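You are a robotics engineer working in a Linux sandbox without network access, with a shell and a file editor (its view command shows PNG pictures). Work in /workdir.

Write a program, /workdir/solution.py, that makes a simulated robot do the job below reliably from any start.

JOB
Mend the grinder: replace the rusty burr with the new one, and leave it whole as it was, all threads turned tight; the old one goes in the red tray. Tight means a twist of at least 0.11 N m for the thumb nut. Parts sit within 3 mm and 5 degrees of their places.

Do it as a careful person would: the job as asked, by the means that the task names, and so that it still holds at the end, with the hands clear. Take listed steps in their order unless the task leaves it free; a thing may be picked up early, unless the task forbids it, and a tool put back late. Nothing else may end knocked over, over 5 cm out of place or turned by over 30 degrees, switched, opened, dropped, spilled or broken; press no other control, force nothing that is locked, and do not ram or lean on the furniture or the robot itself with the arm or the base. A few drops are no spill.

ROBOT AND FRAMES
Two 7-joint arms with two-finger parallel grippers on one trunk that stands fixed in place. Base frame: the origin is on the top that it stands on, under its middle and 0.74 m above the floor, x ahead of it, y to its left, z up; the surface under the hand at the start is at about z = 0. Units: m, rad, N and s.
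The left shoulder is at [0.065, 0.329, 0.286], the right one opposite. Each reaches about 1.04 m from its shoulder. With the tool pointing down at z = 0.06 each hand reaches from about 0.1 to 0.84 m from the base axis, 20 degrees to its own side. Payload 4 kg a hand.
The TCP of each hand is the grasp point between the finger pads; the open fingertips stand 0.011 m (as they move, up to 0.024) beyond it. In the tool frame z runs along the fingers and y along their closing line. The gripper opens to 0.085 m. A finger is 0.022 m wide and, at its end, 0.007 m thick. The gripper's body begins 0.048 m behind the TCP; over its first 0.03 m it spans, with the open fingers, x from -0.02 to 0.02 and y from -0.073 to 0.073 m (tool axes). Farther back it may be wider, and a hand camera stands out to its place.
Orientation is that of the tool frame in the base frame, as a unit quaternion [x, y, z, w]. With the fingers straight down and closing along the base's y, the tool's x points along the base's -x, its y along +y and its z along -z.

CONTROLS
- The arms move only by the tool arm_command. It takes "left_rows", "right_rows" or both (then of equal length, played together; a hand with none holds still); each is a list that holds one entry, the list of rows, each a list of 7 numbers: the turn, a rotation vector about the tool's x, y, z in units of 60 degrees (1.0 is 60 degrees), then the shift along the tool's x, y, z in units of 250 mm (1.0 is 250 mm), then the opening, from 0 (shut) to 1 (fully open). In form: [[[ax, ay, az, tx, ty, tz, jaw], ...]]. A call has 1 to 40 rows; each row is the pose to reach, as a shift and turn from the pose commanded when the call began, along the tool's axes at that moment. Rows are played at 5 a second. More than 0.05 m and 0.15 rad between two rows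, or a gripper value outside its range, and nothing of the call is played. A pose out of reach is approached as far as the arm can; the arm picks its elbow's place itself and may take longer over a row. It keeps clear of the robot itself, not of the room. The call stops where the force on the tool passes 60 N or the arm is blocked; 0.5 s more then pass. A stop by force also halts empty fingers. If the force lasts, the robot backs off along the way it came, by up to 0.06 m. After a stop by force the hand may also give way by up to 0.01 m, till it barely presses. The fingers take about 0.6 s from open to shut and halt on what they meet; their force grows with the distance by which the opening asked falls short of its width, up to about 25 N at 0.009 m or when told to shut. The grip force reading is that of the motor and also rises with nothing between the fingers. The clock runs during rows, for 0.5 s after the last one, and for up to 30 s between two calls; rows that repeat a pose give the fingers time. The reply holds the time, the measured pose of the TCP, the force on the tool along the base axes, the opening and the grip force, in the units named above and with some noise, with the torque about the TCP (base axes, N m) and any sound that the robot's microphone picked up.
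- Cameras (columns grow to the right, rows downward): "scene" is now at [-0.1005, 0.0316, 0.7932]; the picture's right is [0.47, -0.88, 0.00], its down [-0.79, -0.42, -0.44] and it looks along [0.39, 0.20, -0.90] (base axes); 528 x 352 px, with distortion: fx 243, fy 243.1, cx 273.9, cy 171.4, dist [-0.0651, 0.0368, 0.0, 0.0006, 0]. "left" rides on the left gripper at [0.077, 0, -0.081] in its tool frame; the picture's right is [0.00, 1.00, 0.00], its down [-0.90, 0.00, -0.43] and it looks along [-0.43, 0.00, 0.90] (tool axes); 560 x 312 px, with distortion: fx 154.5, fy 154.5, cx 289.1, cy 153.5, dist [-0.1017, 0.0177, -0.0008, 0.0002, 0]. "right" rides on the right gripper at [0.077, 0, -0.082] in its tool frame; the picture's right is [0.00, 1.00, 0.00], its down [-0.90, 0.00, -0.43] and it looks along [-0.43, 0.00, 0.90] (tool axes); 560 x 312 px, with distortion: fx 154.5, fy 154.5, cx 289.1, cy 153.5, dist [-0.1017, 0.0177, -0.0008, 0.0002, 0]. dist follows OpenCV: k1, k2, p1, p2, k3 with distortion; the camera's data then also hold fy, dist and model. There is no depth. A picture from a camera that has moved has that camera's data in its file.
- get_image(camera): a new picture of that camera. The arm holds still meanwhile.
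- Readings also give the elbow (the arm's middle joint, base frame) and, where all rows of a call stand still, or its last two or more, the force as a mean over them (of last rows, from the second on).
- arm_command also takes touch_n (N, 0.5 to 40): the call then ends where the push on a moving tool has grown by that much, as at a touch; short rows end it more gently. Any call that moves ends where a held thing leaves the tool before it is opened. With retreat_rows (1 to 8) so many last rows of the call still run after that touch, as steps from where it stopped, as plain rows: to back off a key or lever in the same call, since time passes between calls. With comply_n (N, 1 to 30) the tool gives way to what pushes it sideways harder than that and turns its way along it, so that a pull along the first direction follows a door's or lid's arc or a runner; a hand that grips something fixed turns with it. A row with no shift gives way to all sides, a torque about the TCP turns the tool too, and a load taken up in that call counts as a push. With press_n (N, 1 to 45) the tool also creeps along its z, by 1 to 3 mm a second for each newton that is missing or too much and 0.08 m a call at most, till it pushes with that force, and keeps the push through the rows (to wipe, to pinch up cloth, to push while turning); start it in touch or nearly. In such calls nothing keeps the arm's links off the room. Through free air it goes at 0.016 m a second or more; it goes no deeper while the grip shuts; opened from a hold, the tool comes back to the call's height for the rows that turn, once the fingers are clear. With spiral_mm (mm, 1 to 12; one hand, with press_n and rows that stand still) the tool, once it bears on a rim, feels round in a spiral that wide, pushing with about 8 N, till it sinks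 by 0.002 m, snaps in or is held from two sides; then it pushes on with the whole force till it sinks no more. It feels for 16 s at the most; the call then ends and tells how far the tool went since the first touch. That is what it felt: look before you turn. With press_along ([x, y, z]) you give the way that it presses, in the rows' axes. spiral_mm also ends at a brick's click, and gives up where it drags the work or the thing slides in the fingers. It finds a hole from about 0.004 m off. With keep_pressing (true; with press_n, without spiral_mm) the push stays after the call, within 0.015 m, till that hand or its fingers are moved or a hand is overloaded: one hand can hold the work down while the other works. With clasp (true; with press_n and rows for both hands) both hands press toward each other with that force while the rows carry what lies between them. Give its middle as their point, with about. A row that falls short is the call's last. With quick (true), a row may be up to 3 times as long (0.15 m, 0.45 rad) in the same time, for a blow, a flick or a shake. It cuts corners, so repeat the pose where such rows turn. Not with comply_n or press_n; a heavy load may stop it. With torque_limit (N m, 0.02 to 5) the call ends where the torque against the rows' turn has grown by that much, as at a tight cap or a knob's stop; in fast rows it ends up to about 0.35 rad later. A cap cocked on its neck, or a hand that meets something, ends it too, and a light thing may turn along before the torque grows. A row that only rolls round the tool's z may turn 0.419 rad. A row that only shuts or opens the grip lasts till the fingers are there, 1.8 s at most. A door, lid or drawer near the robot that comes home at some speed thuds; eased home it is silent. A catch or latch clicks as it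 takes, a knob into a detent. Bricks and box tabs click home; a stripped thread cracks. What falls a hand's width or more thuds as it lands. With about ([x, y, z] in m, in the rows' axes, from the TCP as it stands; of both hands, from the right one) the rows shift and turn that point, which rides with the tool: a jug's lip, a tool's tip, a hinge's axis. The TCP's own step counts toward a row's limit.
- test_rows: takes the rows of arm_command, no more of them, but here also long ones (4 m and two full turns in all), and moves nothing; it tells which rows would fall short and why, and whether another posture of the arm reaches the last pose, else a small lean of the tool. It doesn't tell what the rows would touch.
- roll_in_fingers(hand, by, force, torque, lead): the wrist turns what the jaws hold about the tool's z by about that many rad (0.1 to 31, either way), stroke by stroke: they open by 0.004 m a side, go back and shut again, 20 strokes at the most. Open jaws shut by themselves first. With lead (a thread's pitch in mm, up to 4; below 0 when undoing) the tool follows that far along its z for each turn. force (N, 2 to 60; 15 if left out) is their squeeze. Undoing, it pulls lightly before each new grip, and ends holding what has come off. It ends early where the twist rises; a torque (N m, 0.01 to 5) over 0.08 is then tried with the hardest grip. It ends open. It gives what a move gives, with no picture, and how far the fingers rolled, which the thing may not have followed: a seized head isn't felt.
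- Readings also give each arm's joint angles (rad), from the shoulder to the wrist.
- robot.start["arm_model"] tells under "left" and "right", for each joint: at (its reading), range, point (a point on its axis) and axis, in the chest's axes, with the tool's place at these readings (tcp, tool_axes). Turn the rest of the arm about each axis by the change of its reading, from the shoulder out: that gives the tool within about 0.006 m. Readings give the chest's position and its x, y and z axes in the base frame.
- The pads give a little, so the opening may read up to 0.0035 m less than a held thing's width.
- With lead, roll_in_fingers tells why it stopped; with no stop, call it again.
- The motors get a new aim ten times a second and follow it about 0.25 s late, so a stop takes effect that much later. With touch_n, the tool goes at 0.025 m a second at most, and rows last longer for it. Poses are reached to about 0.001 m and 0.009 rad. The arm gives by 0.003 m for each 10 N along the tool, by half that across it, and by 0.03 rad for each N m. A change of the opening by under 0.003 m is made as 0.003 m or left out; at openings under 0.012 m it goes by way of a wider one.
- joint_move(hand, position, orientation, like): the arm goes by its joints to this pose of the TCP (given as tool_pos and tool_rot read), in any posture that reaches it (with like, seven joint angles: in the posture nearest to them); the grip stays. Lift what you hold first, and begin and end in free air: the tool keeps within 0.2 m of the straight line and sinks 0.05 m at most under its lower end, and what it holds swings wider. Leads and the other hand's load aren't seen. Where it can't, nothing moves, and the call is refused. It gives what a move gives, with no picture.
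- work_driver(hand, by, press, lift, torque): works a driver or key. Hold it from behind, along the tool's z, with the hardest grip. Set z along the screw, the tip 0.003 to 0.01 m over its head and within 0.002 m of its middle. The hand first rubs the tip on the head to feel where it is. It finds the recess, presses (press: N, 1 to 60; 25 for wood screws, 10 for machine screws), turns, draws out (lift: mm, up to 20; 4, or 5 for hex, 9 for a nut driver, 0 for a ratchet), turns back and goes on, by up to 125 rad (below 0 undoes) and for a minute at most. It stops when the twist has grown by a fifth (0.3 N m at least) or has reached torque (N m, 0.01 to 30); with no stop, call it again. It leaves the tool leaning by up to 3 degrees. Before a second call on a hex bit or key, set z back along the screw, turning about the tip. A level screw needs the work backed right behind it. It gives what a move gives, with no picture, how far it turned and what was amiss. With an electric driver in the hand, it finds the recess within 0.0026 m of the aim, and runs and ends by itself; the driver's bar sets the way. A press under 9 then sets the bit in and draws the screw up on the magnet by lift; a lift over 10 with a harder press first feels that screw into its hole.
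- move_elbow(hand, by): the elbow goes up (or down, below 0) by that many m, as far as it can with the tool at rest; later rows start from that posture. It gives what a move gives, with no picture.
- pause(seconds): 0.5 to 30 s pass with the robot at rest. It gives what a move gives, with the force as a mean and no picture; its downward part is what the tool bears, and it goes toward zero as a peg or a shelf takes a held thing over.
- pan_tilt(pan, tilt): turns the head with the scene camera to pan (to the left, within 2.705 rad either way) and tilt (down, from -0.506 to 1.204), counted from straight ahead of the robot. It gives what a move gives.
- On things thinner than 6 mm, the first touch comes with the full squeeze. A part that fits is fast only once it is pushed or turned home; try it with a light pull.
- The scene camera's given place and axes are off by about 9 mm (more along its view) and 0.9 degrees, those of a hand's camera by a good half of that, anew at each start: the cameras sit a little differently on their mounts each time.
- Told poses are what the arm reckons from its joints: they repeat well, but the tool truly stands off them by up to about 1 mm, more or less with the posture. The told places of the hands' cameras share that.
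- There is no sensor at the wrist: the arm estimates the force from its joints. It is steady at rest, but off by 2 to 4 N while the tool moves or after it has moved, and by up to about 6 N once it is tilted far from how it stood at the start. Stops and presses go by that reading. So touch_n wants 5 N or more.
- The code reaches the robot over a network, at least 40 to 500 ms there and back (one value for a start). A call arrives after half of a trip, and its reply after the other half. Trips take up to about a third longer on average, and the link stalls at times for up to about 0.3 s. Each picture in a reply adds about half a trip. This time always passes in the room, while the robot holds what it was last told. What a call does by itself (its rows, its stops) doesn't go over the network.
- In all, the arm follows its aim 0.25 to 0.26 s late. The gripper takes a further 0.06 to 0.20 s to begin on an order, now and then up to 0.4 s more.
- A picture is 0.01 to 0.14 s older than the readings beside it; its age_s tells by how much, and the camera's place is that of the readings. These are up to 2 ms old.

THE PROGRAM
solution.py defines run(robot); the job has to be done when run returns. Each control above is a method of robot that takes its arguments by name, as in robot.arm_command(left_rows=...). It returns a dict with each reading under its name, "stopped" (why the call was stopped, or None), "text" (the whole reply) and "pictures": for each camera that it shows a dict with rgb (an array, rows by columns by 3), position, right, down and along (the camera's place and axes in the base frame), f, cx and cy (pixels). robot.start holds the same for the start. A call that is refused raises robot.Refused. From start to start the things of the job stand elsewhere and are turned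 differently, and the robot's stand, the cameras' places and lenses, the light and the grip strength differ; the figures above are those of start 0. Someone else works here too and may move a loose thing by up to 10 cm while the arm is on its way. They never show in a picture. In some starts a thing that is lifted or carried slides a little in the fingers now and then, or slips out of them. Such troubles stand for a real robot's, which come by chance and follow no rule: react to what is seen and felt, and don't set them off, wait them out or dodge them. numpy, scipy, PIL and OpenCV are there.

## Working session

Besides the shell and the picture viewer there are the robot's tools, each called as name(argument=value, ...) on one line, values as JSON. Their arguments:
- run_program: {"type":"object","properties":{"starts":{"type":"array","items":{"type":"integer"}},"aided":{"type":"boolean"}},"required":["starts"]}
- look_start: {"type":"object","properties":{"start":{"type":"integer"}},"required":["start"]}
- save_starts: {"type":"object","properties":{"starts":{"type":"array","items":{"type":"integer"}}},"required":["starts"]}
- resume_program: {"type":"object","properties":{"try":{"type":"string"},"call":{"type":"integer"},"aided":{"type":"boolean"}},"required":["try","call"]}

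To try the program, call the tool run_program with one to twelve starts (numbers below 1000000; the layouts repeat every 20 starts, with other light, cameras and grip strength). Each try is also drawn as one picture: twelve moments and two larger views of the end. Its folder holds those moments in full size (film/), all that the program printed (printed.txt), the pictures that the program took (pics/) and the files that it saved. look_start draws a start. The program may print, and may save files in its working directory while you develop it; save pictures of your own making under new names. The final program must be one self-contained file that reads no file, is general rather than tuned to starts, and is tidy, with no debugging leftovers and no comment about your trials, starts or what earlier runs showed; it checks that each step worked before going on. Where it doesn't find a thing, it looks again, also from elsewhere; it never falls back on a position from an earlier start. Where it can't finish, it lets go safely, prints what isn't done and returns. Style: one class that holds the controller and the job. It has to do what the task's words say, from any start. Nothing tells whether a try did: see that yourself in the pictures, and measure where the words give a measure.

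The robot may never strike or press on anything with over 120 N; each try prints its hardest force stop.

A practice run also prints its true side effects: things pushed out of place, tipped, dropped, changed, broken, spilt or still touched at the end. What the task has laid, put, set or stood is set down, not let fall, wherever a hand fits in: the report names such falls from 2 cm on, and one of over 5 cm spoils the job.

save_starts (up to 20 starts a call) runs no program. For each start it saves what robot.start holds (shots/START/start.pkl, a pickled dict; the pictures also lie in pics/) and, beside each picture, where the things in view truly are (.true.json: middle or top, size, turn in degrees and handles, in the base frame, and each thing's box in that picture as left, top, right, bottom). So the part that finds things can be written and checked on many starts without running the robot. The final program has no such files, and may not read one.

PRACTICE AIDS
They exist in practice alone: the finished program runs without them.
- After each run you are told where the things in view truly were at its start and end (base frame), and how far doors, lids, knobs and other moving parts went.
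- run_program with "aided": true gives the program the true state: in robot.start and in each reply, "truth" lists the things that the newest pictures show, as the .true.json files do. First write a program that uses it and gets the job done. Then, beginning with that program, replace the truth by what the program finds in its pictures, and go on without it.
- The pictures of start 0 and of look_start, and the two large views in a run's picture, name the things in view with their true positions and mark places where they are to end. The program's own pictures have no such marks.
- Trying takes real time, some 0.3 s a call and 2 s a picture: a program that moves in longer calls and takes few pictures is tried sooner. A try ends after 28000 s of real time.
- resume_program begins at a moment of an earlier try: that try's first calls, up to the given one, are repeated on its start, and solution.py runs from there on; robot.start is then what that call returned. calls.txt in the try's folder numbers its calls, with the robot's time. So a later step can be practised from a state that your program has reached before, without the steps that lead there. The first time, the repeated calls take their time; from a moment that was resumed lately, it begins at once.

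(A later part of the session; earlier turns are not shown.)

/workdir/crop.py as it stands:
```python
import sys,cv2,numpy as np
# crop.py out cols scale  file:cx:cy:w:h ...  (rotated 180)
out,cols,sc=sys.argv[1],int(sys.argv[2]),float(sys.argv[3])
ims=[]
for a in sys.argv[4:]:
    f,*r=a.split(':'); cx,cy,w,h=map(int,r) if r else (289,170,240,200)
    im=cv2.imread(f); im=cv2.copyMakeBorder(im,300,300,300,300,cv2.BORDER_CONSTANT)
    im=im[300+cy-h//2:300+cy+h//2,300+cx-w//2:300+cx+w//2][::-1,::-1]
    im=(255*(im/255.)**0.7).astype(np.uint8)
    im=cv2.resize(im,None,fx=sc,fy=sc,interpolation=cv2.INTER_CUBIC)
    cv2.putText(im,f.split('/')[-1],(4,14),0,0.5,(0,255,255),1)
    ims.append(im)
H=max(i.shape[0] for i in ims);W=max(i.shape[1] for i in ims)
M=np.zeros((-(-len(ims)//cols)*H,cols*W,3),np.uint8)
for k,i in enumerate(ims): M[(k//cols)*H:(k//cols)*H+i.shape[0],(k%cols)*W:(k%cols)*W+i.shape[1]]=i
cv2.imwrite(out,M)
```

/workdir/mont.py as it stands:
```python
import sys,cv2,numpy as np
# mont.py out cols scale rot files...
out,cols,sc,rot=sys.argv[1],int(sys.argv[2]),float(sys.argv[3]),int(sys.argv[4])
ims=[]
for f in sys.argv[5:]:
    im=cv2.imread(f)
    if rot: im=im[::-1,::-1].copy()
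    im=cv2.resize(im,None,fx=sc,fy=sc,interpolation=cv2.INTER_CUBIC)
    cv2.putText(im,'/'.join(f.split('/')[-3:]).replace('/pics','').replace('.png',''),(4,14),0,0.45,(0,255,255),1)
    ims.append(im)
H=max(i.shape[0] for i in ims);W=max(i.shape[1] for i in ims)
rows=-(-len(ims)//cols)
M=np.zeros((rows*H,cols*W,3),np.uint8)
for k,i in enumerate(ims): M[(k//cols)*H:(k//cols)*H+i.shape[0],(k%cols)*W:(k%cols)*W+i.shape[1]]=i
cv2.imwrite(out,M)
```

View /workdir/pics/m1.png

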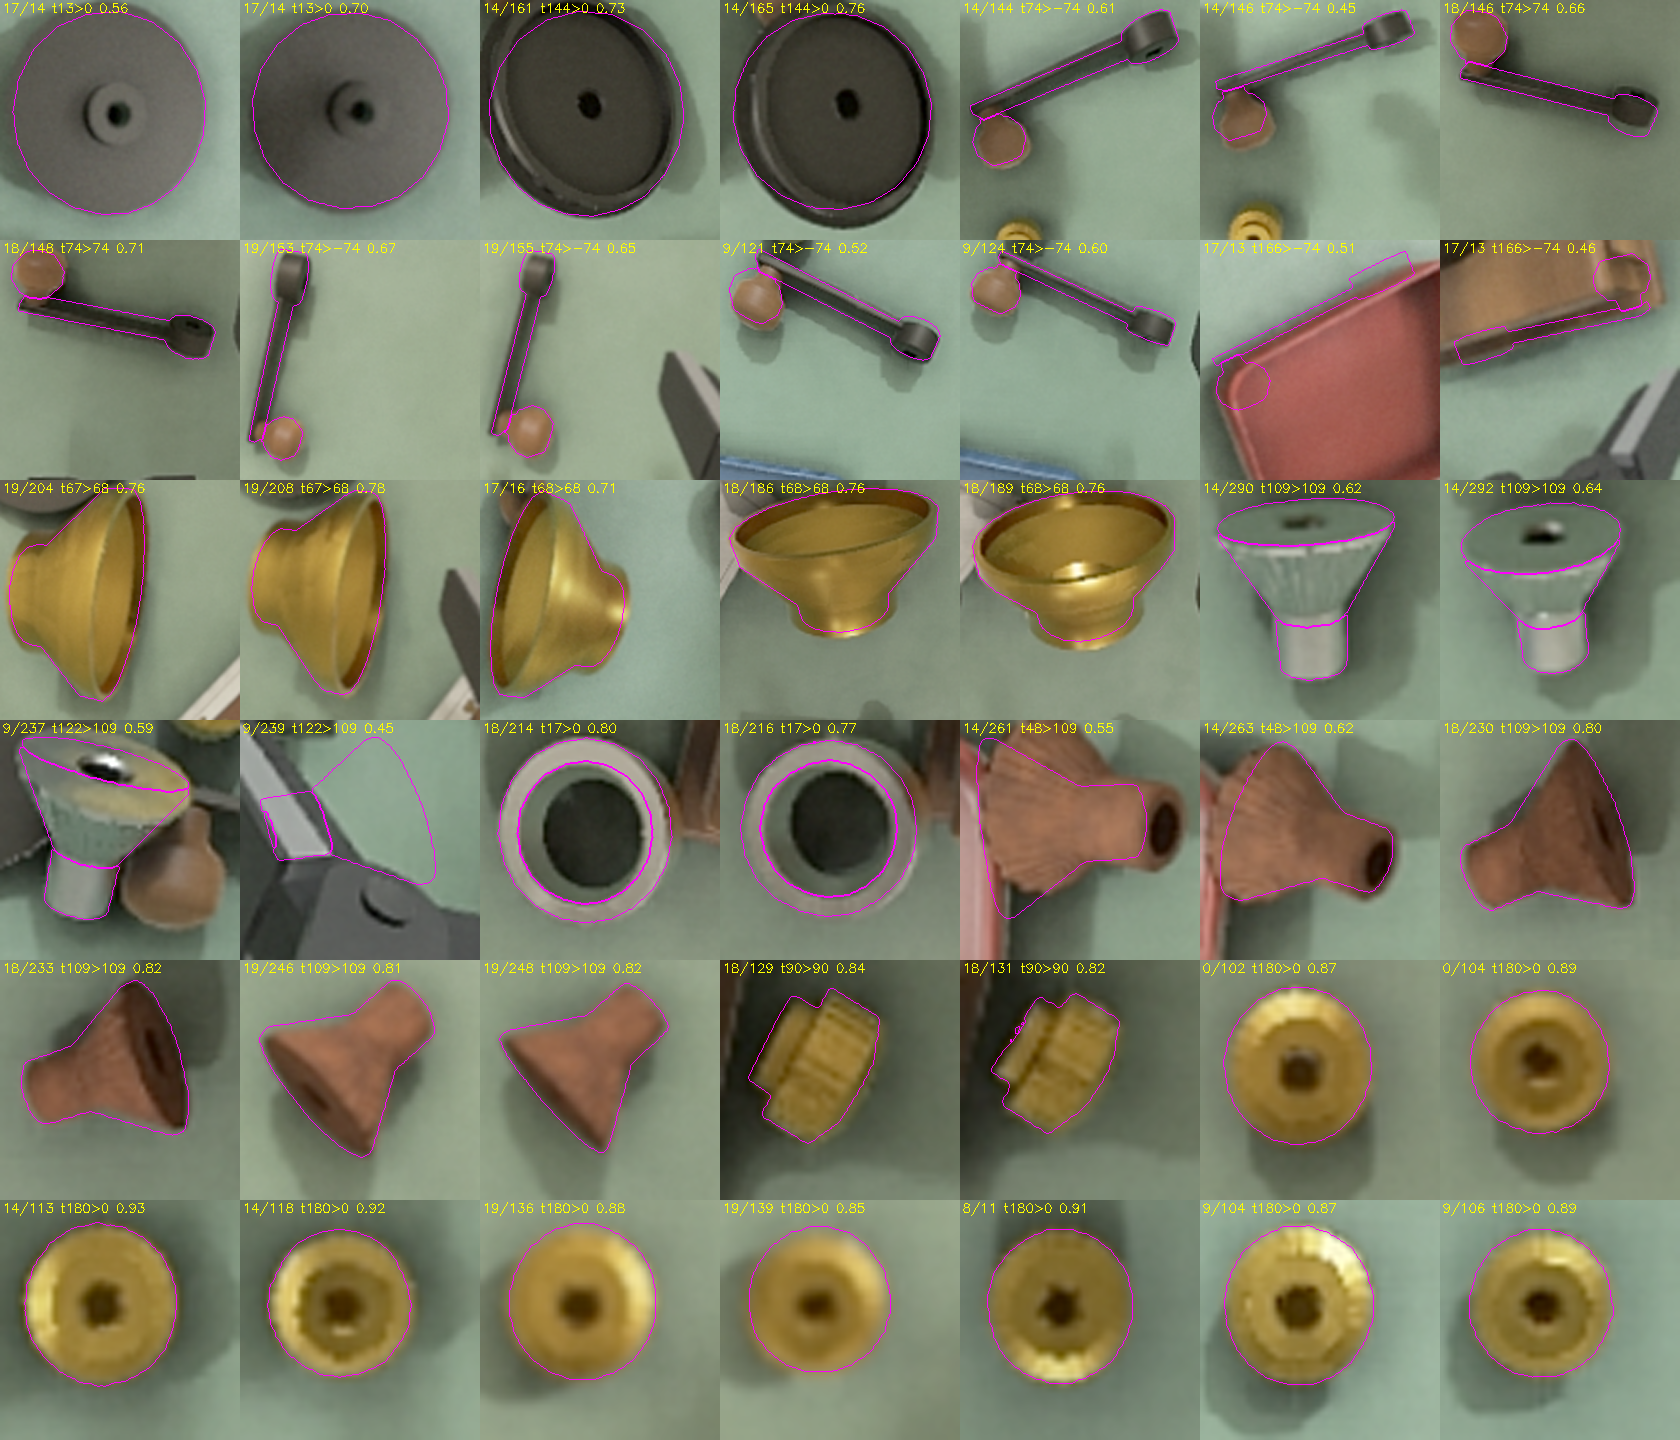

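```bash
cd /workdir; cat t2.py; cat tab.txt | cut -c1-220; cat vis.py col.py mont.py crop.py | head -80
```

```text
import pickle,sys,time,numpy as np,cv2
from main import *
import main, kin; kin.np=np; kin.cv2=cv2; kin.math=math; kin.Rot=Rotation
from col import truth
np.set_printoptions(precision=3,suppress=True,linewidth=200)
ims=[]
for s in range(20):
    st=pickle.load(open(f'shots/{s}/start.pkl','rb')); T=truth(s)
    m=GrinderMender(Record(start=st)); t=time.time()
    m.survey(); t1=time.time()-t
    sc={k:[round(float(m.search(v,mk,(0.4,0,0),span=0.75,step=0.004)[1]),2) for v in m.views] for k,mk in (('g',MILL_MARKS),('r',TRAY_MARKS[RED]),('b',TRAY_MARKS[BLUE]))}
    m.mill[2]=math.radians(T['coffee grinder']['yaw'])
    e=m.choose_hand()
    print(s,'%.1fs'%t1,m.mill[:2]-T['coffee grinder']['centre'][:2],m.trays[BLUE][:2]-T['new burr']['centre'][:2],m.trays[RED][:2],sc,{k:round(float(v),1) for k,v in e.items()})
    im=np.zeros(MAP_SHAPE+(3,),np.uint8)+60; im[m.free>0]=(0,120,0); im[m.to_leaflet==0]=(255,255,255); im[m.to_wall==0]=(200,120,120)
    im=cv2.resize(im,None,fx=2.5,fy=2.5,interpolation=cv2.INTER_NEAREST)
    px=lambda p:(int((p[1]-MAP_CORNER[1])*250),int((p[0]-MAP_CORNER[0])*250))
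    out=[]
    for part in m.parts[:5]:
        y,c=m.best_yaw(part,m.mill,part.seat); m.held=part
        sp,yaw=m.free_spot(part); c2=m.effort(part,sp,0.0,np.array([yaw]),m.posts())[0]; part.pose=sp; part.z=0; m.held=None
        out.append('%s %.1f/%.1f sp %.1f/%.1f'%(part.name[:3],y-m.easy_yaw(m.mill),c,yaw-m.easy_yaw(sp),c2))
    print('    ',m.hand,*out,'red %.1f blue %.1f'%(m.best_yaw(m.rusty,m.trays[RED],0)[1],m.best_yaw(m.new,m.trays[BLUE],0)[1]),'stroke',m.stroke_range()-m.easy_yaw(m.mill),'cal',np.array([x[3] for x in m.calibration_stances()])-m.easy_yaw(m.mill),sep=' | ')
    for x,y,r,h in m.posts(): cv2.circle(im,px((x,y)),int(r*250),(0,255,255) if h<0.1 else (0,0,255),1)
    cv2.circle(im,px(m.arms[m.hand].shoulder),8,(255,0,255),-1)
    im=im[::-1,::-1].copy(); cv2.putText(im,str(s),(5,25),0,0.8,(0,0,0),2); ims.append(im)
    A=kin.Arm(st,m.hand)
    for part in (m.nut,m.ring):
        g=m.gripping(part,m.mill,part.seat,m.easy_yaw(m.mill)+1.0); q=A.ik(g[:3],tool_axes(g)); 
        if q is not None and np.abs(q-m.posture(g)[0]).max()>0.15: print('  IK',q,m.posture(g)[0])
cv2.imwrite('pics/m1.png',np.vstack([np.hstack(ims[i:i+4]) for i in range(0,20,4)]))
0 L [0.3786, 0.391, 0.3517] R [0.3727, 0.0501, 0.2911] [0.487, 1.119] [0.0, -0.0001, 0.2857]
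    coffee grinder [0.252, 0.264, 0.079] [0.132, 0.132, 0.159] -124.0 [0.0, 0.159]
    grounds drawer [0.235, 0.276, 0.031] [0.09, 0.121, 0.033] -124.0 [0.014, 0.047]
    new burr [0.223, -0.188, 0.022] [0.041, 0.041, 0.036] 2.0 [0.004, 0.04]
    mill hopper [0.252, 0.264, 0.097] [0.09, 0.09, 0.045] -124.0 [0.074, 0.119]
    hopper cover [0.252, 0.264, 0.125] [0.091, 0.091, 0.023] -124.0 [0.113, 0.136]
    mill crank [0.228, 0.229, 0.153] [0.109, 0.026, 0.034] -124.0 [0.136, 0.17]
    thumb nut [0.252, 0.264, 0.157] [0.027, 0.027, 0.019] -124.0 [0.148, 0.167]
    mill leaflet [0.526, 0.274, 0.133] [0.42, 0.193, 0.265] -71.0 [0.0, 0.265]
    red tray [0.259, 0.473, 0.013] [0.13, 0.13, 0.025] -109.0 [0.0, 0.025]
    spares tray [0.223, -0.188, 0.006] [0.13, 0.13, 0.012] -88.0 [0.0, 0.012]
1 L [0.3043, 0.2212, 0.4094] R [0.3669, -0.0817, 0.3777] [0.276, 1.052] [0.0, 0.0001, 0.2859]
    coffee grinder [0.555, 0.092, 0.079] [0.132, 0.132, 0.159] -160.0 [0.0, 0.159]
    grounds drawer [0.548, 0.111, 0.031] [0.09, 0.121, 0.033] -160.0 [0.014, 0.047]
    new burr [0.225, 0.065, 0.022] [0.041, 0.041, 0.036] -58.0 [0.004, 0.04]
    mill hopper [0.555, 0.092, 0.097] [0.09, 0.09, 0.045] -160.0 [0.074, 0.119]
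    hopper cover [0.555, 0.092, 0.125] [0.091, 0.091, 0.023] -160.0 [0.113, 0.136]
    mill crank [0.515, 0.077, 0.153] [0.109, 0.026, 0.034] -160.0 [0.136, 0.17]
    thumb nut [0.555, 0.092, 0.157] [0.027, 0.027, 0.019] -160.0 [0.148, 0.167]
    mill leaflet [0.565, -0.266, 0.133] [0.42, 0.193, 0.265] -162.0 [0.0, 0.265]
    spares tray [0.225, 0.065, 0.006] [0.13, 0.13, 0.012] -148.0 [0.0, 0.012]
2 L [0.4296, 0.1627, 0.3562] R [0.4858, -0.2437, 0.3243] [0.038, 1.126] [-0.0, 0.0002, 0.2858]
    coffee grinder [0.249, -0.029, 0.079] [0.132, 0.132, 0.159] -113.0 [0.0, 0.159]
    grounds drawer [0.23, -0.021, 0.031] [0.09, 0.121, 0.033] -113.0 [0.014, 0.047]
    new burr [0.325, -0.266, 0.022] [0.041, 0.041, 0.036] -6.0 [0.004, 0.04]
    mill hopper [0.249, -0.029, 0.097] [0.09, 0.09, 0.045] -113.0 [0.074, 0.119]
    hopper cover [0.249, -0.029, 0.125] [0.091, 0.091, 0.023] -113.0 [0.113, 0.136]
    mill crank [0.232, -0.068, 0.153] [0.109, 0.026, 0.034] -113.0 [0.136, 0.17]
    thumb nut [0.249, -0.029, 0.157] [0.027, 0.027, 0.019] -113.0 [0.148, 0.167]
    mill leaflet [0.581, 0.087, 0.133] [0.42, 0.193, 0.265] -91.0 [0.0, 0.265]
    spares tray [0.325, -0.266, 0.006] [0.13, 0.13, 0.012] -96.0 [0.0, 0.012]
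    red tray [0.33, 0.306, 0.013] [0.13, 0.13, 0.025] -112.0 [0.0, 0.025]
3 L [0.4178, 0.1914, 0.3525] R [0.3506, -0.1364, 0.3812] [-0.002, 1.044] [-0.0, -0.0, 0.2856]
    coffee grinder [0.439, 0.01, 0.079] [0.132, 0.132, 0.159] 39.0 [0.0, 0.159]
    new burr [0.755, -0.105, 0.022] [0.041, 0.041, 0.036] 116.0 [0.004, 0.04]
    mill hopper [0.439, 0.01, 0.097] [0.09, 0.09, 0.045] 39.0 [0.074, 0.119]
    hopper cover [0.439, 0.01, 0.125] [0.091, 0.091, 0.023] 39.0 [0.113, 0.136]
    mill crank [0.472, 0.037, 0.153] [0.109, 0.026, 0.034] 39.0 [0.136, 0.17]
    thumb nut [0.439, 0.01, 0.157] [0.027, 0.027, 0.019] 39.0 [0.148, 0.167]
    mill leaflet [0.471, 0.292, 0.133] [0.42, 0.193, 0.265] -11.0 [0.0, 0.265]
    red tray [0.15, 0.006, 0.013] [0.13, 0.13, 0.025] -17.0 [0.0, 0.025]
4 L [0.459, 0.0279, 0.3721] R [0.4116, -0.4732, 0.3562] [-0.075, 1.114] [0.0002, -0.0002, 0.2858]
    coffee grinder [0.168, -0.088, 0.079] [0.132, 0.132, 0.159] -104.0 [0.0, 0.159]
    grounds drawer [0.148, -0.083, 0.031] [0.09, 0.121, 0.033] -104.0 [0.014, 0.047]
    new burr [0.31, -0.364, 0.022] [0.041, 0.041, 0.036] 31.0 [0.004, 0.04]
    mill hopper [0.168, -0.088, 0.097] [0.09, 0.09, 0.045] -104.0 [0.074, 0.119]
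    hopper cover [0.168, -0.088, 0.125] [0.091, 0.091, 0.023] -104.0 [0.113, 0.136]
    mill crank [0.158, -0.129, 0.153] [0.109, 0.026, 0.034] -104.0 [0.136, 0.17]
    thumb nut [0.168, -0.088, 0.157] [0.027, 0.027, 0.019] -104.0 [0.148, 0.167]
    mill leaflet [0.614, -0.063, 0.133] [0.42, 0.193, 0.265] -106.0 [0.0, 0.265]
    spares tray [0.31, -0.364, 0.006] [0.13, 0.13, 0.012] -59.0 [0.0, 0.012]
5 L [0.4327, 0.1572, 0.3374] R [0.4252, -0.175, 0.3116] [0.148, 1.185] [0.0002, -0.0001, 0.2857]
    coffee grinder [0.216, -0.001, 0.079] [0.132, 0.132, 0.159] -63.0 [0.0, 0.159]
    grounds drawer [0.198, -0.01, 0.031] [0.09, 0.121, 0.033] -63.0 [0.014, 0.047]
    new burr [0.245, -0.29, 0.022] [0.041, 0.041, 0.036] 32.0 [0.004, 0.04]
    mill hopper [0.216, -0.001, 0.097] [0.09, 0.09, 0.045] -63.0 [0.074, 0.119]
    hopper cover [0.216, -0.001, 0.125] [0.091, 0.091, 0.023] -63.0 [0.113, 0.136]
    mill crank [0.235, -0.039, 0.153] [0.109, 0.026, 0.034] -63.0 [0.136, 0.17]
    thumb nut [0.216, -0.001, 0.157] [0.027, 0.027, 0.019] -63.0 [0.148, 0.167]
    mill leaflet [0.567, -0.054, 0.133] [0.42, 0.193, 0.265] -102.0 [0.0, 0.265]
    spares tray [0.245, -0.29, 0.006] [0.13, 0.13, 0.012] -58.0 [0.0, 0.012]
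    red tray [0.281, 0.295, 0.013] [0.13, 0.13, 0.025] -66.0 [0.0, 0.025]
6 L [0.4361, 0.4507, 0.3247] R [0.4587, -0.0355, 0.3618] [0.457, 1.049] [0.0001, 0.0003, 0.2859]
    coffee grinder [0.46, 0.224, 0.079] [0.132, 0.132, 0.159] 176.0 [0.0, 0.159]
    grounds drawer [0.462, 0.244, 0.031] [0.09, 0.121, 0.033] 176.0 [0.014, 0.047]
    new burr [0.15, 0.093, 0.022] [0.041, 0.041, 0.036] -120.0 [0.004, 0.04]
    mill hopper [0.46, 0.224, 0.097] [0.09, 0.09, 0.045] 176.0 [0.074, 0.119]
    hopper cover [0.46, 0.224, 0.125] [0.091, 0.091, 0.023] 176.0 [0.113, 0.136]
    mill crank [0.418, 0.227, 0.153] [0.109, 0.026, 0.034] 176.0 [0.136, 0.17]
    thumb nut [0.46, 0.224, 0.157] [0.027, 0.027, 0.019] 176.0 [0.148, 0.167]
    mill leaflet [0.412, -0.19, 0.133] [0.42, 0.193, 0.265] 160.0 [0.0, 0.265]
7 L [0.306, 0.2186, 0.4126] R [0.373, -0.0485, 0.4182] [0.098, 0.995] [-0.0001, 0.0003, 0.2858]
    coffee grinder [0.565, 0.106, 0.079] [0.132, 0.132, 0.159] 152.0 [0.0, 0.159]
    new burr [0.199, 0.071, 0.022] [0.041, 0.041, 0.036] -86.0 [0.004, 0.04]
    mill hopper [0.565, 0.106, 0.097] [0.09, 0.09, 0.045] 152.0 [0.074, 0.119]
    hopper cover [0.565, 0.106, 0.125] [0.091, 0.091, 0.023] 152.0 [0.113, 0.136]
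    mill crank [0.527, 0.126, 0.153] [0.109, 0.026, 0.034] 152.0 [0.136, 0.17]
    thumb nut [0.565, 0.106, 0.157] [0.027, 0.027, 0.019] 152.0 [0.148, 0.167]
    mill leaflet [0.533, -0.199, 0.133] [0.42, 0.193, 0.265] 170.0 [0.0, 0.265]
    spares tray [0.199, 0.071, 0.006] [0.13, 0.13, 0.012] -176.0 [0.0, 0.012]
8 L [0.4542, 0.0709, 0.3655] R [0.4586, -0.2919, 0.3158] [0.248, 0.918] [0.0001, -0.0001, 0.2859]
    coffee grinder [0.373, -0.087, 0.079] [0.132, 0.132, 0.159] -144.0 [0.0, 0.159]
    grounds drawer [0.361, -0.07, 0.031] [0.09, 0.121, 0.033] -144.0 [0.014, 0.047]
    new burr [0.247, -0.315, 0.022] [0.041, 0.041, 0.036] 36.0 [0.004, 0.04]
    mill hopper [0.373, -0.087, 0.097] [0.09, 0.09, 0.045] -144.0 [0.074, 0.119]
    hopper cover [0.373, -0.087, 0.125] [0.091, 0.091, 0.023] -144.0 [0.113, 0.136]
    mill crank [0.339, -0.112, 0.153] [0.109, 0.026, 0.034] -144.0 [0.136, 0.17]
    thumb nut [0.373, -0.087, 0.157] [0.027, 0.027, 0.019] -144.0 [0.148, 0.167]
    mill leaflet [0.624, 0.019, 0.133] [0.42, 0.193, 0.265] -102.0 [0.0, 0.265]
    spares tray [0.247, -0.315, 0.006] [0.13, 0.13, 0.012] -54.0 [0.0, 0.012]
    red tray [0.344, 0.286, 0.013] [0.13, 0.13, 0.025] -112.0 [0.0, 0.025]
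9 L [0.3801, 0.2585, 0.3416] R [0.3718, -0.0592, 0.3957] [0.265, 1.007] [-0.0, 0.0, 0.2858]
    coffee grinder [0.517, 0.111, 0.079] [0.132, 0.132, 0.159] -173.0 [0.0, 0.159]
    grounds drawer [0.515, 0.131, 0.031] [0.09, 0.121, 0.033] -173.0 [0.014, 0.047]
    new burr [0.214, 0.047, 0.022] [0.041, 0.041, 0.036] -120.0 [0.004, 0.04]
    mill hopper [0.517, 0.111, 0.097] [0.09, 0.09, 0.045] -173.0 [0.074, 0.119]
    hopper cover [0.517, 0.111, 0.125] [0.091, 0.091, 0.023] -173.0 [0.113, 0.136]
    mill crank [0.475, 0.106, 0.153] [0.109, 0.026, 0.034] -173.0 [0.136, 0.17]
    thumb nut [0.517, 0.111, 0.157] [0.027, 0.027, 0.019] -173.0 [0.148, 0.167]
    mill leaflet [0.583, -0.195, 0.133] [0.42, 0.193, 0.265] -175.0 [0.0, 0.265]
    spares tray [0.214, 0.047, 0.006] [0.13, 0.13, 0.012] 150.0 [0.0, 0.012]
10 L [0.5381, 0.0759, 0.3218] R [0.3726, -0.2691, 0.3878] [0.086, 0.855] [-0.0001, -0.0, 0.2858]
    coffee grinder [0.348, -0.088, 0.079] [0.132, 0.132, 0.159] -114.0 [0.0, 0.159]
    grounds drawer [0.329, -0.08, 0.031] [0.09, 0.121, 0.033] -114.0 [0.014, 0.047]
    new burr [0.309, -0.305, 0.022] [0.041, 0.041, 0.036] 23.0 [0.004, 0.04]
    mill hopper [0.348, -0.088, 0.097] [0.09, 0.09, 0.045] -114.0 [0.074, 0.119]
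    hopper cover [0.348, -0.088, 0.125] [0.091, 0.091, 0.023] -114.0 [0.113, 0.136]
    mill crank [0.331, -0.127, 0.153] [0.109, 0.026, 0.034] -114.0 [0.136, 0.17]
    thumb nut [0.348, -0.088, 0.157] [0.027, 0.027, 0.019] -114.0 [0.148, 0.167]
    mill leaflet [0.608, -0.021, 0.133] [0.42, 0.193, 0.265] -82.0 [0.0, 0.265]
    spares tray [0.309, -0.305, 0.006] [0.13, 0.13, 0.012] -67.0 [0.0, 0.012]
    red tray [0.326, 0.28, 0.013] [0.13, 0.13, 0.025] -78.0 [0.0, 0.025]
11 L [0.4577, 0.048, 0.3872] R [0.4504, -0.3041, 0.3367] [-0.314, 1.201] [0.0, -0.0001, 0.2858]
    coffee grinder [0.161, -0.037, 0.079] [0.132, 0.132, 0.159] -64.0 [0.0, 0.159]
    grounds drawer [0.143, -0.046, 0.031] [0.09, 0.121, 0.033] -64.0 [0.014, 0.047]
    new burr [0.259, -0.334, 0.022] [0.041, 0.041, 0.036] 4.0 [0.004, 0.04]
    mill hopper [0.161, -0.037, 0.097] [0.09, 0.09, 0.045] -64.0 [0.074, 0.119]
    hopper cover [0.161, -0.037, 0.125] [0.091, 0.091, 0.023] -64.0 [0.113, 0.136]
    mill crank [0.18, -0.075, 0.153] [0.109, 0.026, 0.034] -64.0 [0.136, 0.17]
    thumb nut [0.161, -0.037, 0.157] [0.027, 0.027, 0.019] -64.0 [0.148, 0.167]
    mill leaflet [0.604, -0.079, 0.133] [0.42, 0.193, 0.265] -102.0 [0.0, 0.265]
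    spares tray [0.259, -0.334, 0.006] [0.13, 0.13, 0.012] -86.0 [0.0, 0.012]
12 L [0.3677, 0.0812, 0.3788] R [0.309, -0.2148, 0.4059] [-0.241, 1.082] [-0.0, -0.0001, 0.2858]
    coffee grinder [0.372, -0.058, 0.079] [0.132, 0.132, 0.159] -101.0 [0.0, 0.159]
    grounds drawer [0.352, -0.054, 0.031] [0.09, 0.121, 0.033] -101.0 [0.014, 0.047]
    new burr [0.279, -0.377, 0.022] [0.041, 0.041, 0.036] -28.0 [0.004, 0.04]
    mill hopper [0.372, -0.058, 0.097] [0.09, 0.09, 0.045] -101.0 [0.074, 0.119]
    hopper cover [0.372, -0.058, 0.125] [0.091, 0.091, 0.023] -101.0 [0.113, 0.136]
    mill crank [0.364, -0.1, 0.153] [0.109, 0.026, 0.034] -101.0 [0.136, 0.17]
    thumb nut [0.372, -0.058, 0.157] [0.027, 0.027, 0.019] -101.0 [0.148, 0.167]
    mill leaflet [0.588, -0.181, 0.133] [0.42, 0.193, 0.265] -85.0 [0.0, 0.265]
    red tray [0.228, 0.24, 0.013] [0.13, 0.13, 0.025] -80.0 [0.0, 0.025]
    spares tray [0.279, -0.377, 0.006] [0.13, 0.13, 0.012] -118.0 [0.0, 0.012]
13 L [0.3567, 0.1201, 0.3802] R [0.4021, -0.2234, 0.3647] [0.351, 1.201] [0.0, 0.0001, 0.2857]
    coffee grinder [0.252, -0.04, 0.079] [0.132, 0.132, 0.159] -57.0 [0.0, 0.159]
    grounds drawer [0.235, -0.051, 0.031] [0.09, 0.121, 0.033] -57.0 [0.014, 0.047]
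    new burr [0.279, -0.286, 0.022] [0.041, 0.041, 0.036] 23.0 [0.004, 0.04]
    mill hopper [0.252, -0.04, 0.097] [0.09, 0.09, 0.045] -57.0 [0.074, 0.119]
    hopper cover [0.252, -0.04, 0.125] [0.091, 0.091, 0.023] -57.0 [0.113, 0.136]
    mill crank [0.275, -0.076, 0.153] [0.109, 0.026, 0.034] -57.0 [0.136, 0.17]
    thumb nut [0.252, -0.04, 0.157] [0.027, 0.027, 0.019] -57.0 [0.148, 0.167]
    mill leaflet [0.5, 0.185, 0.133] [0.42, 0.193, 0.265] -94.0 [0.0, 0.265]
    spares tray [0.279, -0.286, 0.006] [0.13, 0.13, 0.012] -67.0 [0.0, 0.012]
    red tray [0.289, 0.302, 0.013] [0.13, 0.13, 0.025] -110.0 [0.0, 0.025]
14 L [0.4138, 0.5203, 0.4018] R [0.4592, 0.0224, 0.3697] [0.211, 1.182] [0.0, 0.0, 0.2859]
    coffee grinder [0.088, 0.143, 0.079] [0.132, 0.132, 0.159] -101.0 [0.0, 0.159]
    grounds drawer [0.068, 0.147, 0.031] [0.09, 0.121, 0.033] -101.0 [0.014, 0.047]
    new burr [0.276, -0.219, 0.022] [0.041, 0.041, 0.036] 10.0 [0.004, 0.04]
    mill hopper [0.088, 0.143, 0.097] [0.09, 0.09, 0.045] -101.0 [0.074, 0.119]
    hopper cover [0.088, 0.143, 0.125] [0.091, 0.091, 0.023] -101.0 [0.113, 0.136]
    mill crank [0.079, 0.101, 0.153] [0.109, 0.026, 0.034] -101.0 [0.136, 0.17]
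    thumb nut [0.088, 0.143, 0.157] [0.027, 0.027, 0.019] -101.0 [0.148, 0.167]
    mill leaflet [0.537, -0.002, 0.133] [0.42, 0.193, 0.265] -73.0 [0.0, 0.265]
    red tray [0.308, 0.339, 0.013] [0.13, 0.13, 0.025] -123.0 [0.0, 0.025]
15 L [0.3667, 0.0845, 0.4201] R [0.4004, -0.2263, 0.3921] [-0.129, 1.176] [-0.0001, -0.0, 0.2859]
    coffee grinder [0.192, -0.001, 0.079] [0.132, 0.132, 0.159] -138.0 [0.0, 0.159]
    grounds drawer [0.178, 0.014, 0.031] [0.09, 0.121, 0.033] -138.0 [0.014, 0.047]
    new burr [0.24, -0.407, 0.022] [0.041, 0.041, 0.036] 0.0 [0.004, 0.04]
    mill hopper [0.192, -0.001, 0.097] [0.09, 0.09, 0.045] -138.0 [0.074, 0.119]
    hopper cover [0.192, -0.001, 0.125] [0.091, 0.091, 0.023] -138.0 [0.113, 0.136]
    mill crank [0.16, -0.03, 0.153] [0.109, 0.026, 0.034] -138.0 [0.136, 0.17]
    thumb nut [0.192, -0.001, 0.157] [0.027, 0.027, 0.019] -138.0 [0.148, 0.167]
    mill leaflet [0.47, -0.219, 0.133] [0.42, 0.193, 0.265] -98.0 [0.0, 0.265]
16 L [0.4063, 0.4189, 0.3877] R [0.3751, 0.0283, 0.2911] [0.522, 0.983] [-0.0, 0.0001, 0.2858]
    coffee grinder [0.266, 0.324, 0.079] [0.132, 0.132, 0.159] -143.0 [0.0, 0.159]
    grounds drawer [0.254, 0.341, 0.031] [0.09, 0.121, 0.033] -143.0 [0.014, 0.047]
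    new burr [0.292, 0.023, 0.022] [0.041, 0.041, 0.036] -17.0 [0.004, 0.04]
    mill hopper [0.266, 0.324, 0.097] [0.09, 0.09, 0.045] -143.0 [0.074, 0.119]
    hopper cover [0.266, 0.324, 0.125] [0.091, 0.091, 0.023] -143.0 [0.113, 0.136]
    mill crank [0.232, 0.299, 0.153] [0.109, 0.026, 0.034] -143.0 [0.136, 0.17]
    thumb nut [0.266, 0.324, 0.157] [0.027, 0.027, 0.019] -143.0 [0.148, 0.167]
    spares tray [0.292, 0.023, 0.006] [0.13, 0.13, 0.012] -107.0 [0.0, 0.012]
    mill leaflet [0.575, 0.207, 0.133] [0.42, 0.193, 0.265] -93.0 [0.0, 0.265]
17 L [0.3628, 0.1011, 0.3849] R [0.3349, -0.1709, 0.4096] [0.068, 1.04] [0.0001, 0.0, 0.2859]
    coffee grinder [0.48, 0.006, 0.079] [0.132, 0.132, 0.159] -32.0 [0.0, 0.159]
    grounds drawer [0.469, -0.012, 0.031] [0.09, 0.121, 0.033] -32.0 [0.014, 0.047]
    new burr [0.692, -0.103, 0.022] [0.041, 0.041, 0.036] 103.0 [0.004, 0.04]
    mill hopper [0.48, 0.006, 0.097] [0.09, 0.09, 0.045] -32.0 [0.074, 0.119]
    hopper cover [0.48, 0.006, 0.125] [0.091, 0.091, 0.023] -32.0 [0.113, 0.136]
    mill crank [0.516, -0.017, 0.153] [0.109, 0.026, 0.034] -32.0 [0.136, 0.17]
    thumb nut [0.48, 0.006, 0.157] [0.027, 0.027, 0.019] -32.0 [0.148, 0.167]
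    mill leaflet [0.523, 0.264, 0.133] [0.42, 0.193, 0.265] 0.0 [0.0, 0.265]
18 L [0.3618, 0.1027, 0.3792] R [0.377, -0.264, 0.3617] [-0.044, 1.07] [-0.0002, 0.0001, 0.2859]
    coffee grinder [0.367, -0.07, 0.079] [0.132, 0.132, 0.159] -144.0 [0.0, 0.159]
    grounds drawer [0.355, -0.053, 0.031] [0.09, 0.121, 0.033] -144.0 [0.014, 0.047]
    new burr [0.272, -0.293, 0.022] [0.041, 0.041, 0.036] 7.0 [0.004, 0.04]
    mill hopper [0.367, -0.07, 0.097] [0.09, 0.09, 0.045] -144.0 [0.074, 0.119]
    hopper cover [0.367, -0.069, 0.125] [0.091, 0.091, 0.023] -144.0 [0.113, 0.136]
    mill crank [0.332, -0.094, 0.153] [0.109, 0.026, 0.034] -144.0 [0.136, 0.17]
    thumb nut [0.367, -0.07, 0.157] [0.027, 0.027, 0.019] -144.0 [0.148, 0.167]
    spares tray [0.272, -0.293, 0.006] [0.13, 0.13, 0.012] -83.0 [0.0, 0.012]
    mill leaflet [0.652, -0.025, 0.133] [0.42, 0.193, 0.265] -85.0 [0.0, 0.265]
    red tray [0.228, 0.299, 0.013] [0.13, 0.13, 0.025] -123.0 [0.0, 0.025]
19 L [0.4186, 0.3472, 0.315] R [0.375, -0.0322, 0.3512] [0.175, 1.028] [0.0, 0.0, 0.2857]
    coffee grinder [0.445, 0.155, 0.079] [0.132, 0.132, 0.159] -149.0 [0.0, 0.159]
    grounds drawer [0.435, 0.172, 0.031] [0.09, 0.121, 0.033] -149.0 [0.014, 0.047]
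    new burr [0.145, -0.006, 0.022] [0.041, 0.041, 0.036] -105.0 [0.004, 0.04]
    mill hopper [0.445, 0.155, 0.097] [0.09, 0.09, 0.045] -149.0 [0.074, 0.119]
    hopper cover [0.445, 0.155, 0.125] [0.091, 0.091, 0.023] -149.0 [0.113, 0.136]
    mill crank [0.409, 0.133, 0.153] [0.109, 0.026, 0.034] -149.0 [0.136, 0.17]
    thumb nut [0.445, 0.155, 0.157] [0.027, 0.027, 0.019] -149.0 [0.148, 0.167]
    mill leaflet [0.516, -0.272, 0.133] [0.42, 0.193, 0.265] -169.0 [0.0, 0.265]
    spares tray [0.145, -0.006, 0.006] [0.13, 0.13, 0.012] 165.0 [0.0, 0.012]
import math, json, glob, pickle
import numpy as np, cv2
from types import SimpleNamespace as NS
from scipy import ndimage, optimize

def load(f):
    c=json.load(open(f.replace('.png','.json'))); c={k:(np.array(v) if isinstance(v,list) else v) for k,v in c.items()}
    c['rgb']=cv2.imread(f)[...,::-1].copy(); return c
def rotv(v): return cv2.Rodrigues(np.asarray(v,float))[0]
def heading(a): return np.stack([np.cos(a),np.sin(a),np.zeros_like(a,dtype=float)],-1)
def make_view(pic,mount=np.zeros(6)):
    v=NS(pic=pic,rgb=pic['rgb'].astype(np.float32)); aim(v,mount); return v
def aim(v,mount):
    A=np.array([v.pic[k] for k in ('right','down','along')],float)
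    v.eye=np.asarray(v.pic['position'])+mount[:3]@A; v.axes=rotv(mount[3:])@A
def project(v,P):
    q=(P-v.eye)@v.axes.T; c=v.pic
    z=np.maximum(q[...,2],1e-3); x,y=q[...,0]/z,q[...,1]/z; r=x*x+y*y
    k1,k2,p1,p2,k3=c['dist']; s=1+r*(k1+r*(k2+r*k3))
    u=c['cx']+c['f']*(x*s+2*p1*x*y+p2*(r+2*x*x)); w=c['cy']+c['fy']*(y*s+p1*(r+2*y*y)+2*p2*x*y)
    return np.where(r<7,u,-9),w
def sample(v,img,P):
    u,w=project(v,P); sh=u.shape
    u=np.clip(u,-9,9999).astype(np.float32).reshape(-1,sh[-1]); w=np.clip(w,-9,9999).astype(np.float32).reshape(-1,sh[-1])
    return ndimage.map_coordinates(img,[w,u],order=1,cval=np.nan).reshape(sh)
RG=np.float32([1,-1,0]); RB=np.float32([1,0,-1]); DARK=np.float32([-.4,-.5,-.1])
def circle(r,z,ch,n=90,c=(0,0),lo=0,hi=2*math.pi):
    N=heading(np.linspace(lo,hi,n,endpoint=False)); return NS(p=r*N+[c[0],c[1],z],n=N,ch=ch)
def square(h,z,ch,ts):
    N=np.repeat(heading(np.arange(4)*math.pi/2),len(ts),0); T=np.c_[-N[:,1],N[:,0],N[:,2]]
    return NS(p=h*N+np.tile(ts,4)[:,None]*T+[0,0,z],n=N,ch=ch)
def posed(e,pose):
    R=rotv([0,0,pose[2]]); return e.p@R.T+[pose[0],pose[1],0],e.n@R.T
def edges(v,e,pose,reach):
    P,N=posed(e,pose); px=np.linalg.norm(P.mean(0)-v.eye)/v.pic['f']
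    k=int(3*reach)+6; t=np.arange(-k,k+1)*px/3
    prof=sample(v,v.rgb@e.ch,P[:,None]+t[:,None]*N[:,None])
    g=np.nan_to_num(-ndimage.gaussian_filter1d(prof,2.0,axis=1,order=1))[:,5:-5]*3
    i=g[:,1:-1].argmax(1)+1; r=np.arange(len(g)); a,b,c=g[r,i-1],g[r,i],g[r,i+1]
    ok=(b>a)&(b>=c)&(b>0)
    d=t[5:-5][i]+px/3*np.where(ok,0.5*(a-c)/np.minimum(a-2*b+c,-1e-6),0)
    w=np.where(ok,np.minimum(b/max(np.percentile(b,60),2),1),0)**2
    return P,N,d,w,px,b
def fit(v,E,pose,reaches=(3,2,1.5)):
    pose=np.array(pose,float); grow=np.zeros(len(E))
    for reach in reaches:
        J,D,W=[],[],[]
        for k,e in enumerate(E):
            P,N,d,w,px,b=edges(v,e,pose,reach); L=P-[pose[0],pose[1],0]
            j=np.zeros((len(P),3+len(E))); j[:,:2]=N[:,:2]; j[:,2]=L[:,0]*N[:,1]-L[:,1]*N[:,0]; j[:,3+k]=1
            J.append(j/px); D.append(d/px); W.append(w)
        J,D,W=np.vstack(J),np.concatenate(D),np.concatenate(W); x=np.zeros(J.shape[1])
        for s in (2,1,.6,.4,.4):
            w=W/(1+((D-J@x)/s)**2)**2
            x=np.linalg.solve((J.T*w)@J+np.diag([1e4,1e4,10]+[3e5]*len(E)),J.T@(w*D))
        pose+=x[:3]
    return pose,x[3:],np.mean((np.abs(D-J@x)<0.6)&(W>0.1))
def search(v,E,pose,span,step,turns=(0,)):
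    o=np.arange(-span,span+step/2,step); G=np.stack(np.meshgrid(o,o,[0]),-1).reshape(-1,1,3); best=[]
    for a in turns:
        s=0
        for e in E:
            P,N=posed(e,np.add(pose,[0,0,a])); P,N=P[::3],N[::3]; img=cv2.GaussianBlur(v.rgb@e.ch,(0,0),0.8)
            d=max(step*0.7,1.2*np.linalg.norm(P.mean(0)-v.eye)/v.pic['f'])
            g=np.nan_to_num(sample(v,img,G+P-d*N)-sample(v,img,G+P+d*N))
            s=s+np.tanh(g/20).mean(1)/len(E)
        i=s.argmax(); best.append((s[i],*(np.add(pose,[G[i,0,0],G[i,0,1],a]))))
    b=max(best); return np.array(b[1:]),b[0]
import pickle,json,numpy as np,cv2
def proj(c,P):
    R=np.array([c['right'],c['down'],c['along']]); q=(np.asarray(P,float)-c['position'])@R.T
    x,y=q[...,0]/q[...,2],q[...,1]/q[...,2]; r=x*x+y*y; k1,k2,p1,p2,k3=c['dist']; s=1+r*(k1+r*(k2+r*k3))
    return np.stack([c['cx']+c['f']*(x*s+2*p1*x*y+p2*(r+2*x*x)),c['cy']+c['fy']*(y*s+p1*(r+2*y*y)+2*p2*x*y)],-1)
def truth(s):
    T={}
    for cam in ('scene','left','right'):
        d=json.load(open(f'shots/{s}/pics/000_{cam}.true.json'))
        for t in (d if isinstance(d,list) else d['things']): T[t['name']]=t
    return T
if __name__=='__main__':
```

```bash
cd /workdir; grep -n -E "grasp|build_in|scrap|locate_tray|look|shows_on" runs/020_start4/log.txt | awk '/look/{k++; print k": "$0; next}{print}' | cut -c1-110 | sed -n 30,75p; ls runs/020_start4/pics | grep png | tr '\n' ' '
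```

```text
19: 296: 310.5   look right here [ 0.2983 -0.4184  0.2435  4.6235  0.5236] joints [-0.83  0.18 -0.    2.03 -0.
298: 310.5 > shift (new burr, build_in) 
299: 310.5 > grasp (new burr) 
20: 302: 312.5   look right here [ 0.3027 -0.4131  0.1251  4.6488  0.5236] joints [-0.83  0.44 -0.04  2.19 -0.
312: 319.4 > build_in (new burr) 
21: 316: 323.0   look right here [ 0.2123 -0.1138  0.2388  5.7148  0.5236] joints [-0.08  0.2  -0.6   2.06 -0.
22: 332: 336.4   look right here [ 0.2126 -0.1154  0.2402  5.7151  0.5236] joints [-0.12  0.21 -0.63  2.06 -0.
336: 336.4   < shows_on_mill True
337: 336.4 done new burr build_in
338: 336.4 > shift (ring burr, build_in) 
339: 336.4 > grasp (ring burr) 
23: 342: 340.5   look right here [0.1745 0.1252 0.1112 6.1884 0.5236] joints [ 0.66  0.85 -0.62  1.56 -0.05  1
352: 347.9 > build_in (ring burr) 
24: 356: 351.7   look right here [ 0.2121 -0.1156  0.2268  5.7154  0.5236] joints [-0.12  0.23 -0.65  2.09 -0.
25: 370: 363.5   look right here [ 0.2137 -0.1158  0.2277  5.7154  0.5236] joints [-0.13  0.24 -0.65  2.09 -0.
374: 363.5   < shows_on_mill True
375: 363.5 done ring burr build_in
376: 363.5 > shift (hopper, build_in) 
377: 363.5 > grasp (hopper) 
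26: 380: 368.6   look right here [0.3508 0.0109 0.1359 4.0173 0.    ] joints [ 0.82  0.52 -0.06  1.75  0.04  0
390: 375.6 > build_in (hopper) 
27: 394: 379.3   look right here [ 0.1953 -0.1556  0.251   5.1156  0.    ] joints [ 0.62 -0.14 -0.25  2.17 -0.
28: 410: 393.7   look right here [ 0.1967 -0.1557  0.2516  5.117   0.    ] joints [ 0.62 -0.14 -0.24  2.17 -0.
414: 393.7   < shows_on_mill True
415: 393.7 done hopper build_in
416: 393.7 > shift (cover, build_in) 
417: 393.7 > grasp (cover) 
29: 420: 397.5   look right here [ 0.366  -0.1859  0.111   4.7889  0.    ] joints [ 0.43  0.38 -0.    2.14 -0.
430: 404.3 > build_in (cover) 
30: 434: 407.6   look right here [ 0.1109 -0.141   0.226   3.9172  0.    ] joints [ 0.76 -0.18 -0.44  2.28 -0.
31: 450: 420.3   look right here [ 0.1109 -0.1401  0.2257  3.917   0.    ] joints [ 0.73 -0.18 -0.47  2.28 -0.
454: 420.3   < shows_on_mill True
455: 420.3 done cover build_in
456: 420.3 > shift (crank, build_in) 
457: 420.3 > grasp (crank) 
32: 460: 423.6   look right here [0.227  0.0213 0.1007 4.2767 0.    ] joints [ 0.86  0.52 -0.36  1.99  0.27  0
470: 431.4 > build_in (crank) 
33: 474: 435.3   look right here [ 0.15   -0.161   0.2155  4.4889  0.    ] joints [ 0.58 -0.17 -0.4   2.32 -0.
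34: 496: 457.6   look right here [ 0.1493 -0.1605  0.2162  4.4892  0.    ] joints [ 0.54 -0.18 -0.44  2.32 -0.
500: 457.6   < shows_on_mill True
501: 457.6 done crank build_in
503: 457.6 > grasp (thumb nut) 
35: 506: 461.0   look right here [ 0.3785 -0.0843  0.0995  4.9708  0.    ] joints [ 0.45  0.53 -0.28  1.94  0.
36: 520: 473.1   look right here [ 0.1247 -0.1493  0.2195  4.1169  0.    ] joints [ 0.71 -0.17 -0.41  2.31 -0.
000_left.png 000_right.png 000_scene.png 005_right.png 007_right.png 010_right.png 012_right.png 017_right.png 021_right.png 025_right.png 094_right.png 102_right.png 110_right.png 117_right.png 125_right.png 133_right.png 141_right.png 150_right.png 158_right.png 166_right.png 174_right.png 182_right.png 184_right.png 191_right.png 200_right.png 203_right.png 209_right.png 217_right.png 219_right.png 226_right.png 235_right.png 237_right.png 244_right.png 253_right.png 256_right.png 262_right.png 275_right.png 277_right.png 283_right.png 
```

```bash
cd /workdir; cat mont.py; P=runs/020_start4/pics; python mont.py pics/a.png 2 1.4 0 $P/174_right.png $P/182_right.png $P/191_right.png $P/200_right.png $P/209_right.png $P/217_right.png
```

```text
import sys,cv2,numpy as np
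# mont.py out cols scale rot files...
out,cols,sc,rot=sys.argv[1],int(sys.argv[2]),float(sys.argv[3]),int(sys.argv[4])
ims=[]
for f in sys.argv[5:]:
    im=cv2.imread(f)
    if rot: im=im[::-1,::-1].copy()
    im=cv2.resize(im,None,fx=sc,fy=sc,interpolation=cv2.INTER_CUBIC)
    cv2.putText(im,'/'.join(f.split('/')[-3:]).replace('/pics','').replace('.png',''),(4,14),0,0.45,(0,255,255),1)
    ims.append(im)
H=max(i.shape[0] for i in ims);W=max(i.shape[1] for i in ims)
rows=-(-len(ims)//cols)
M=np.zeros((rows*H,cols*W,3),np.uint8)
for k,i in enumerate(ims): M[(k//cols)*H:(k//cols)*H+i.shape[0],(k%cols)*W:(k%cols)*W+i.shape[1]]=i
cv2.imwrite(out,M)
```

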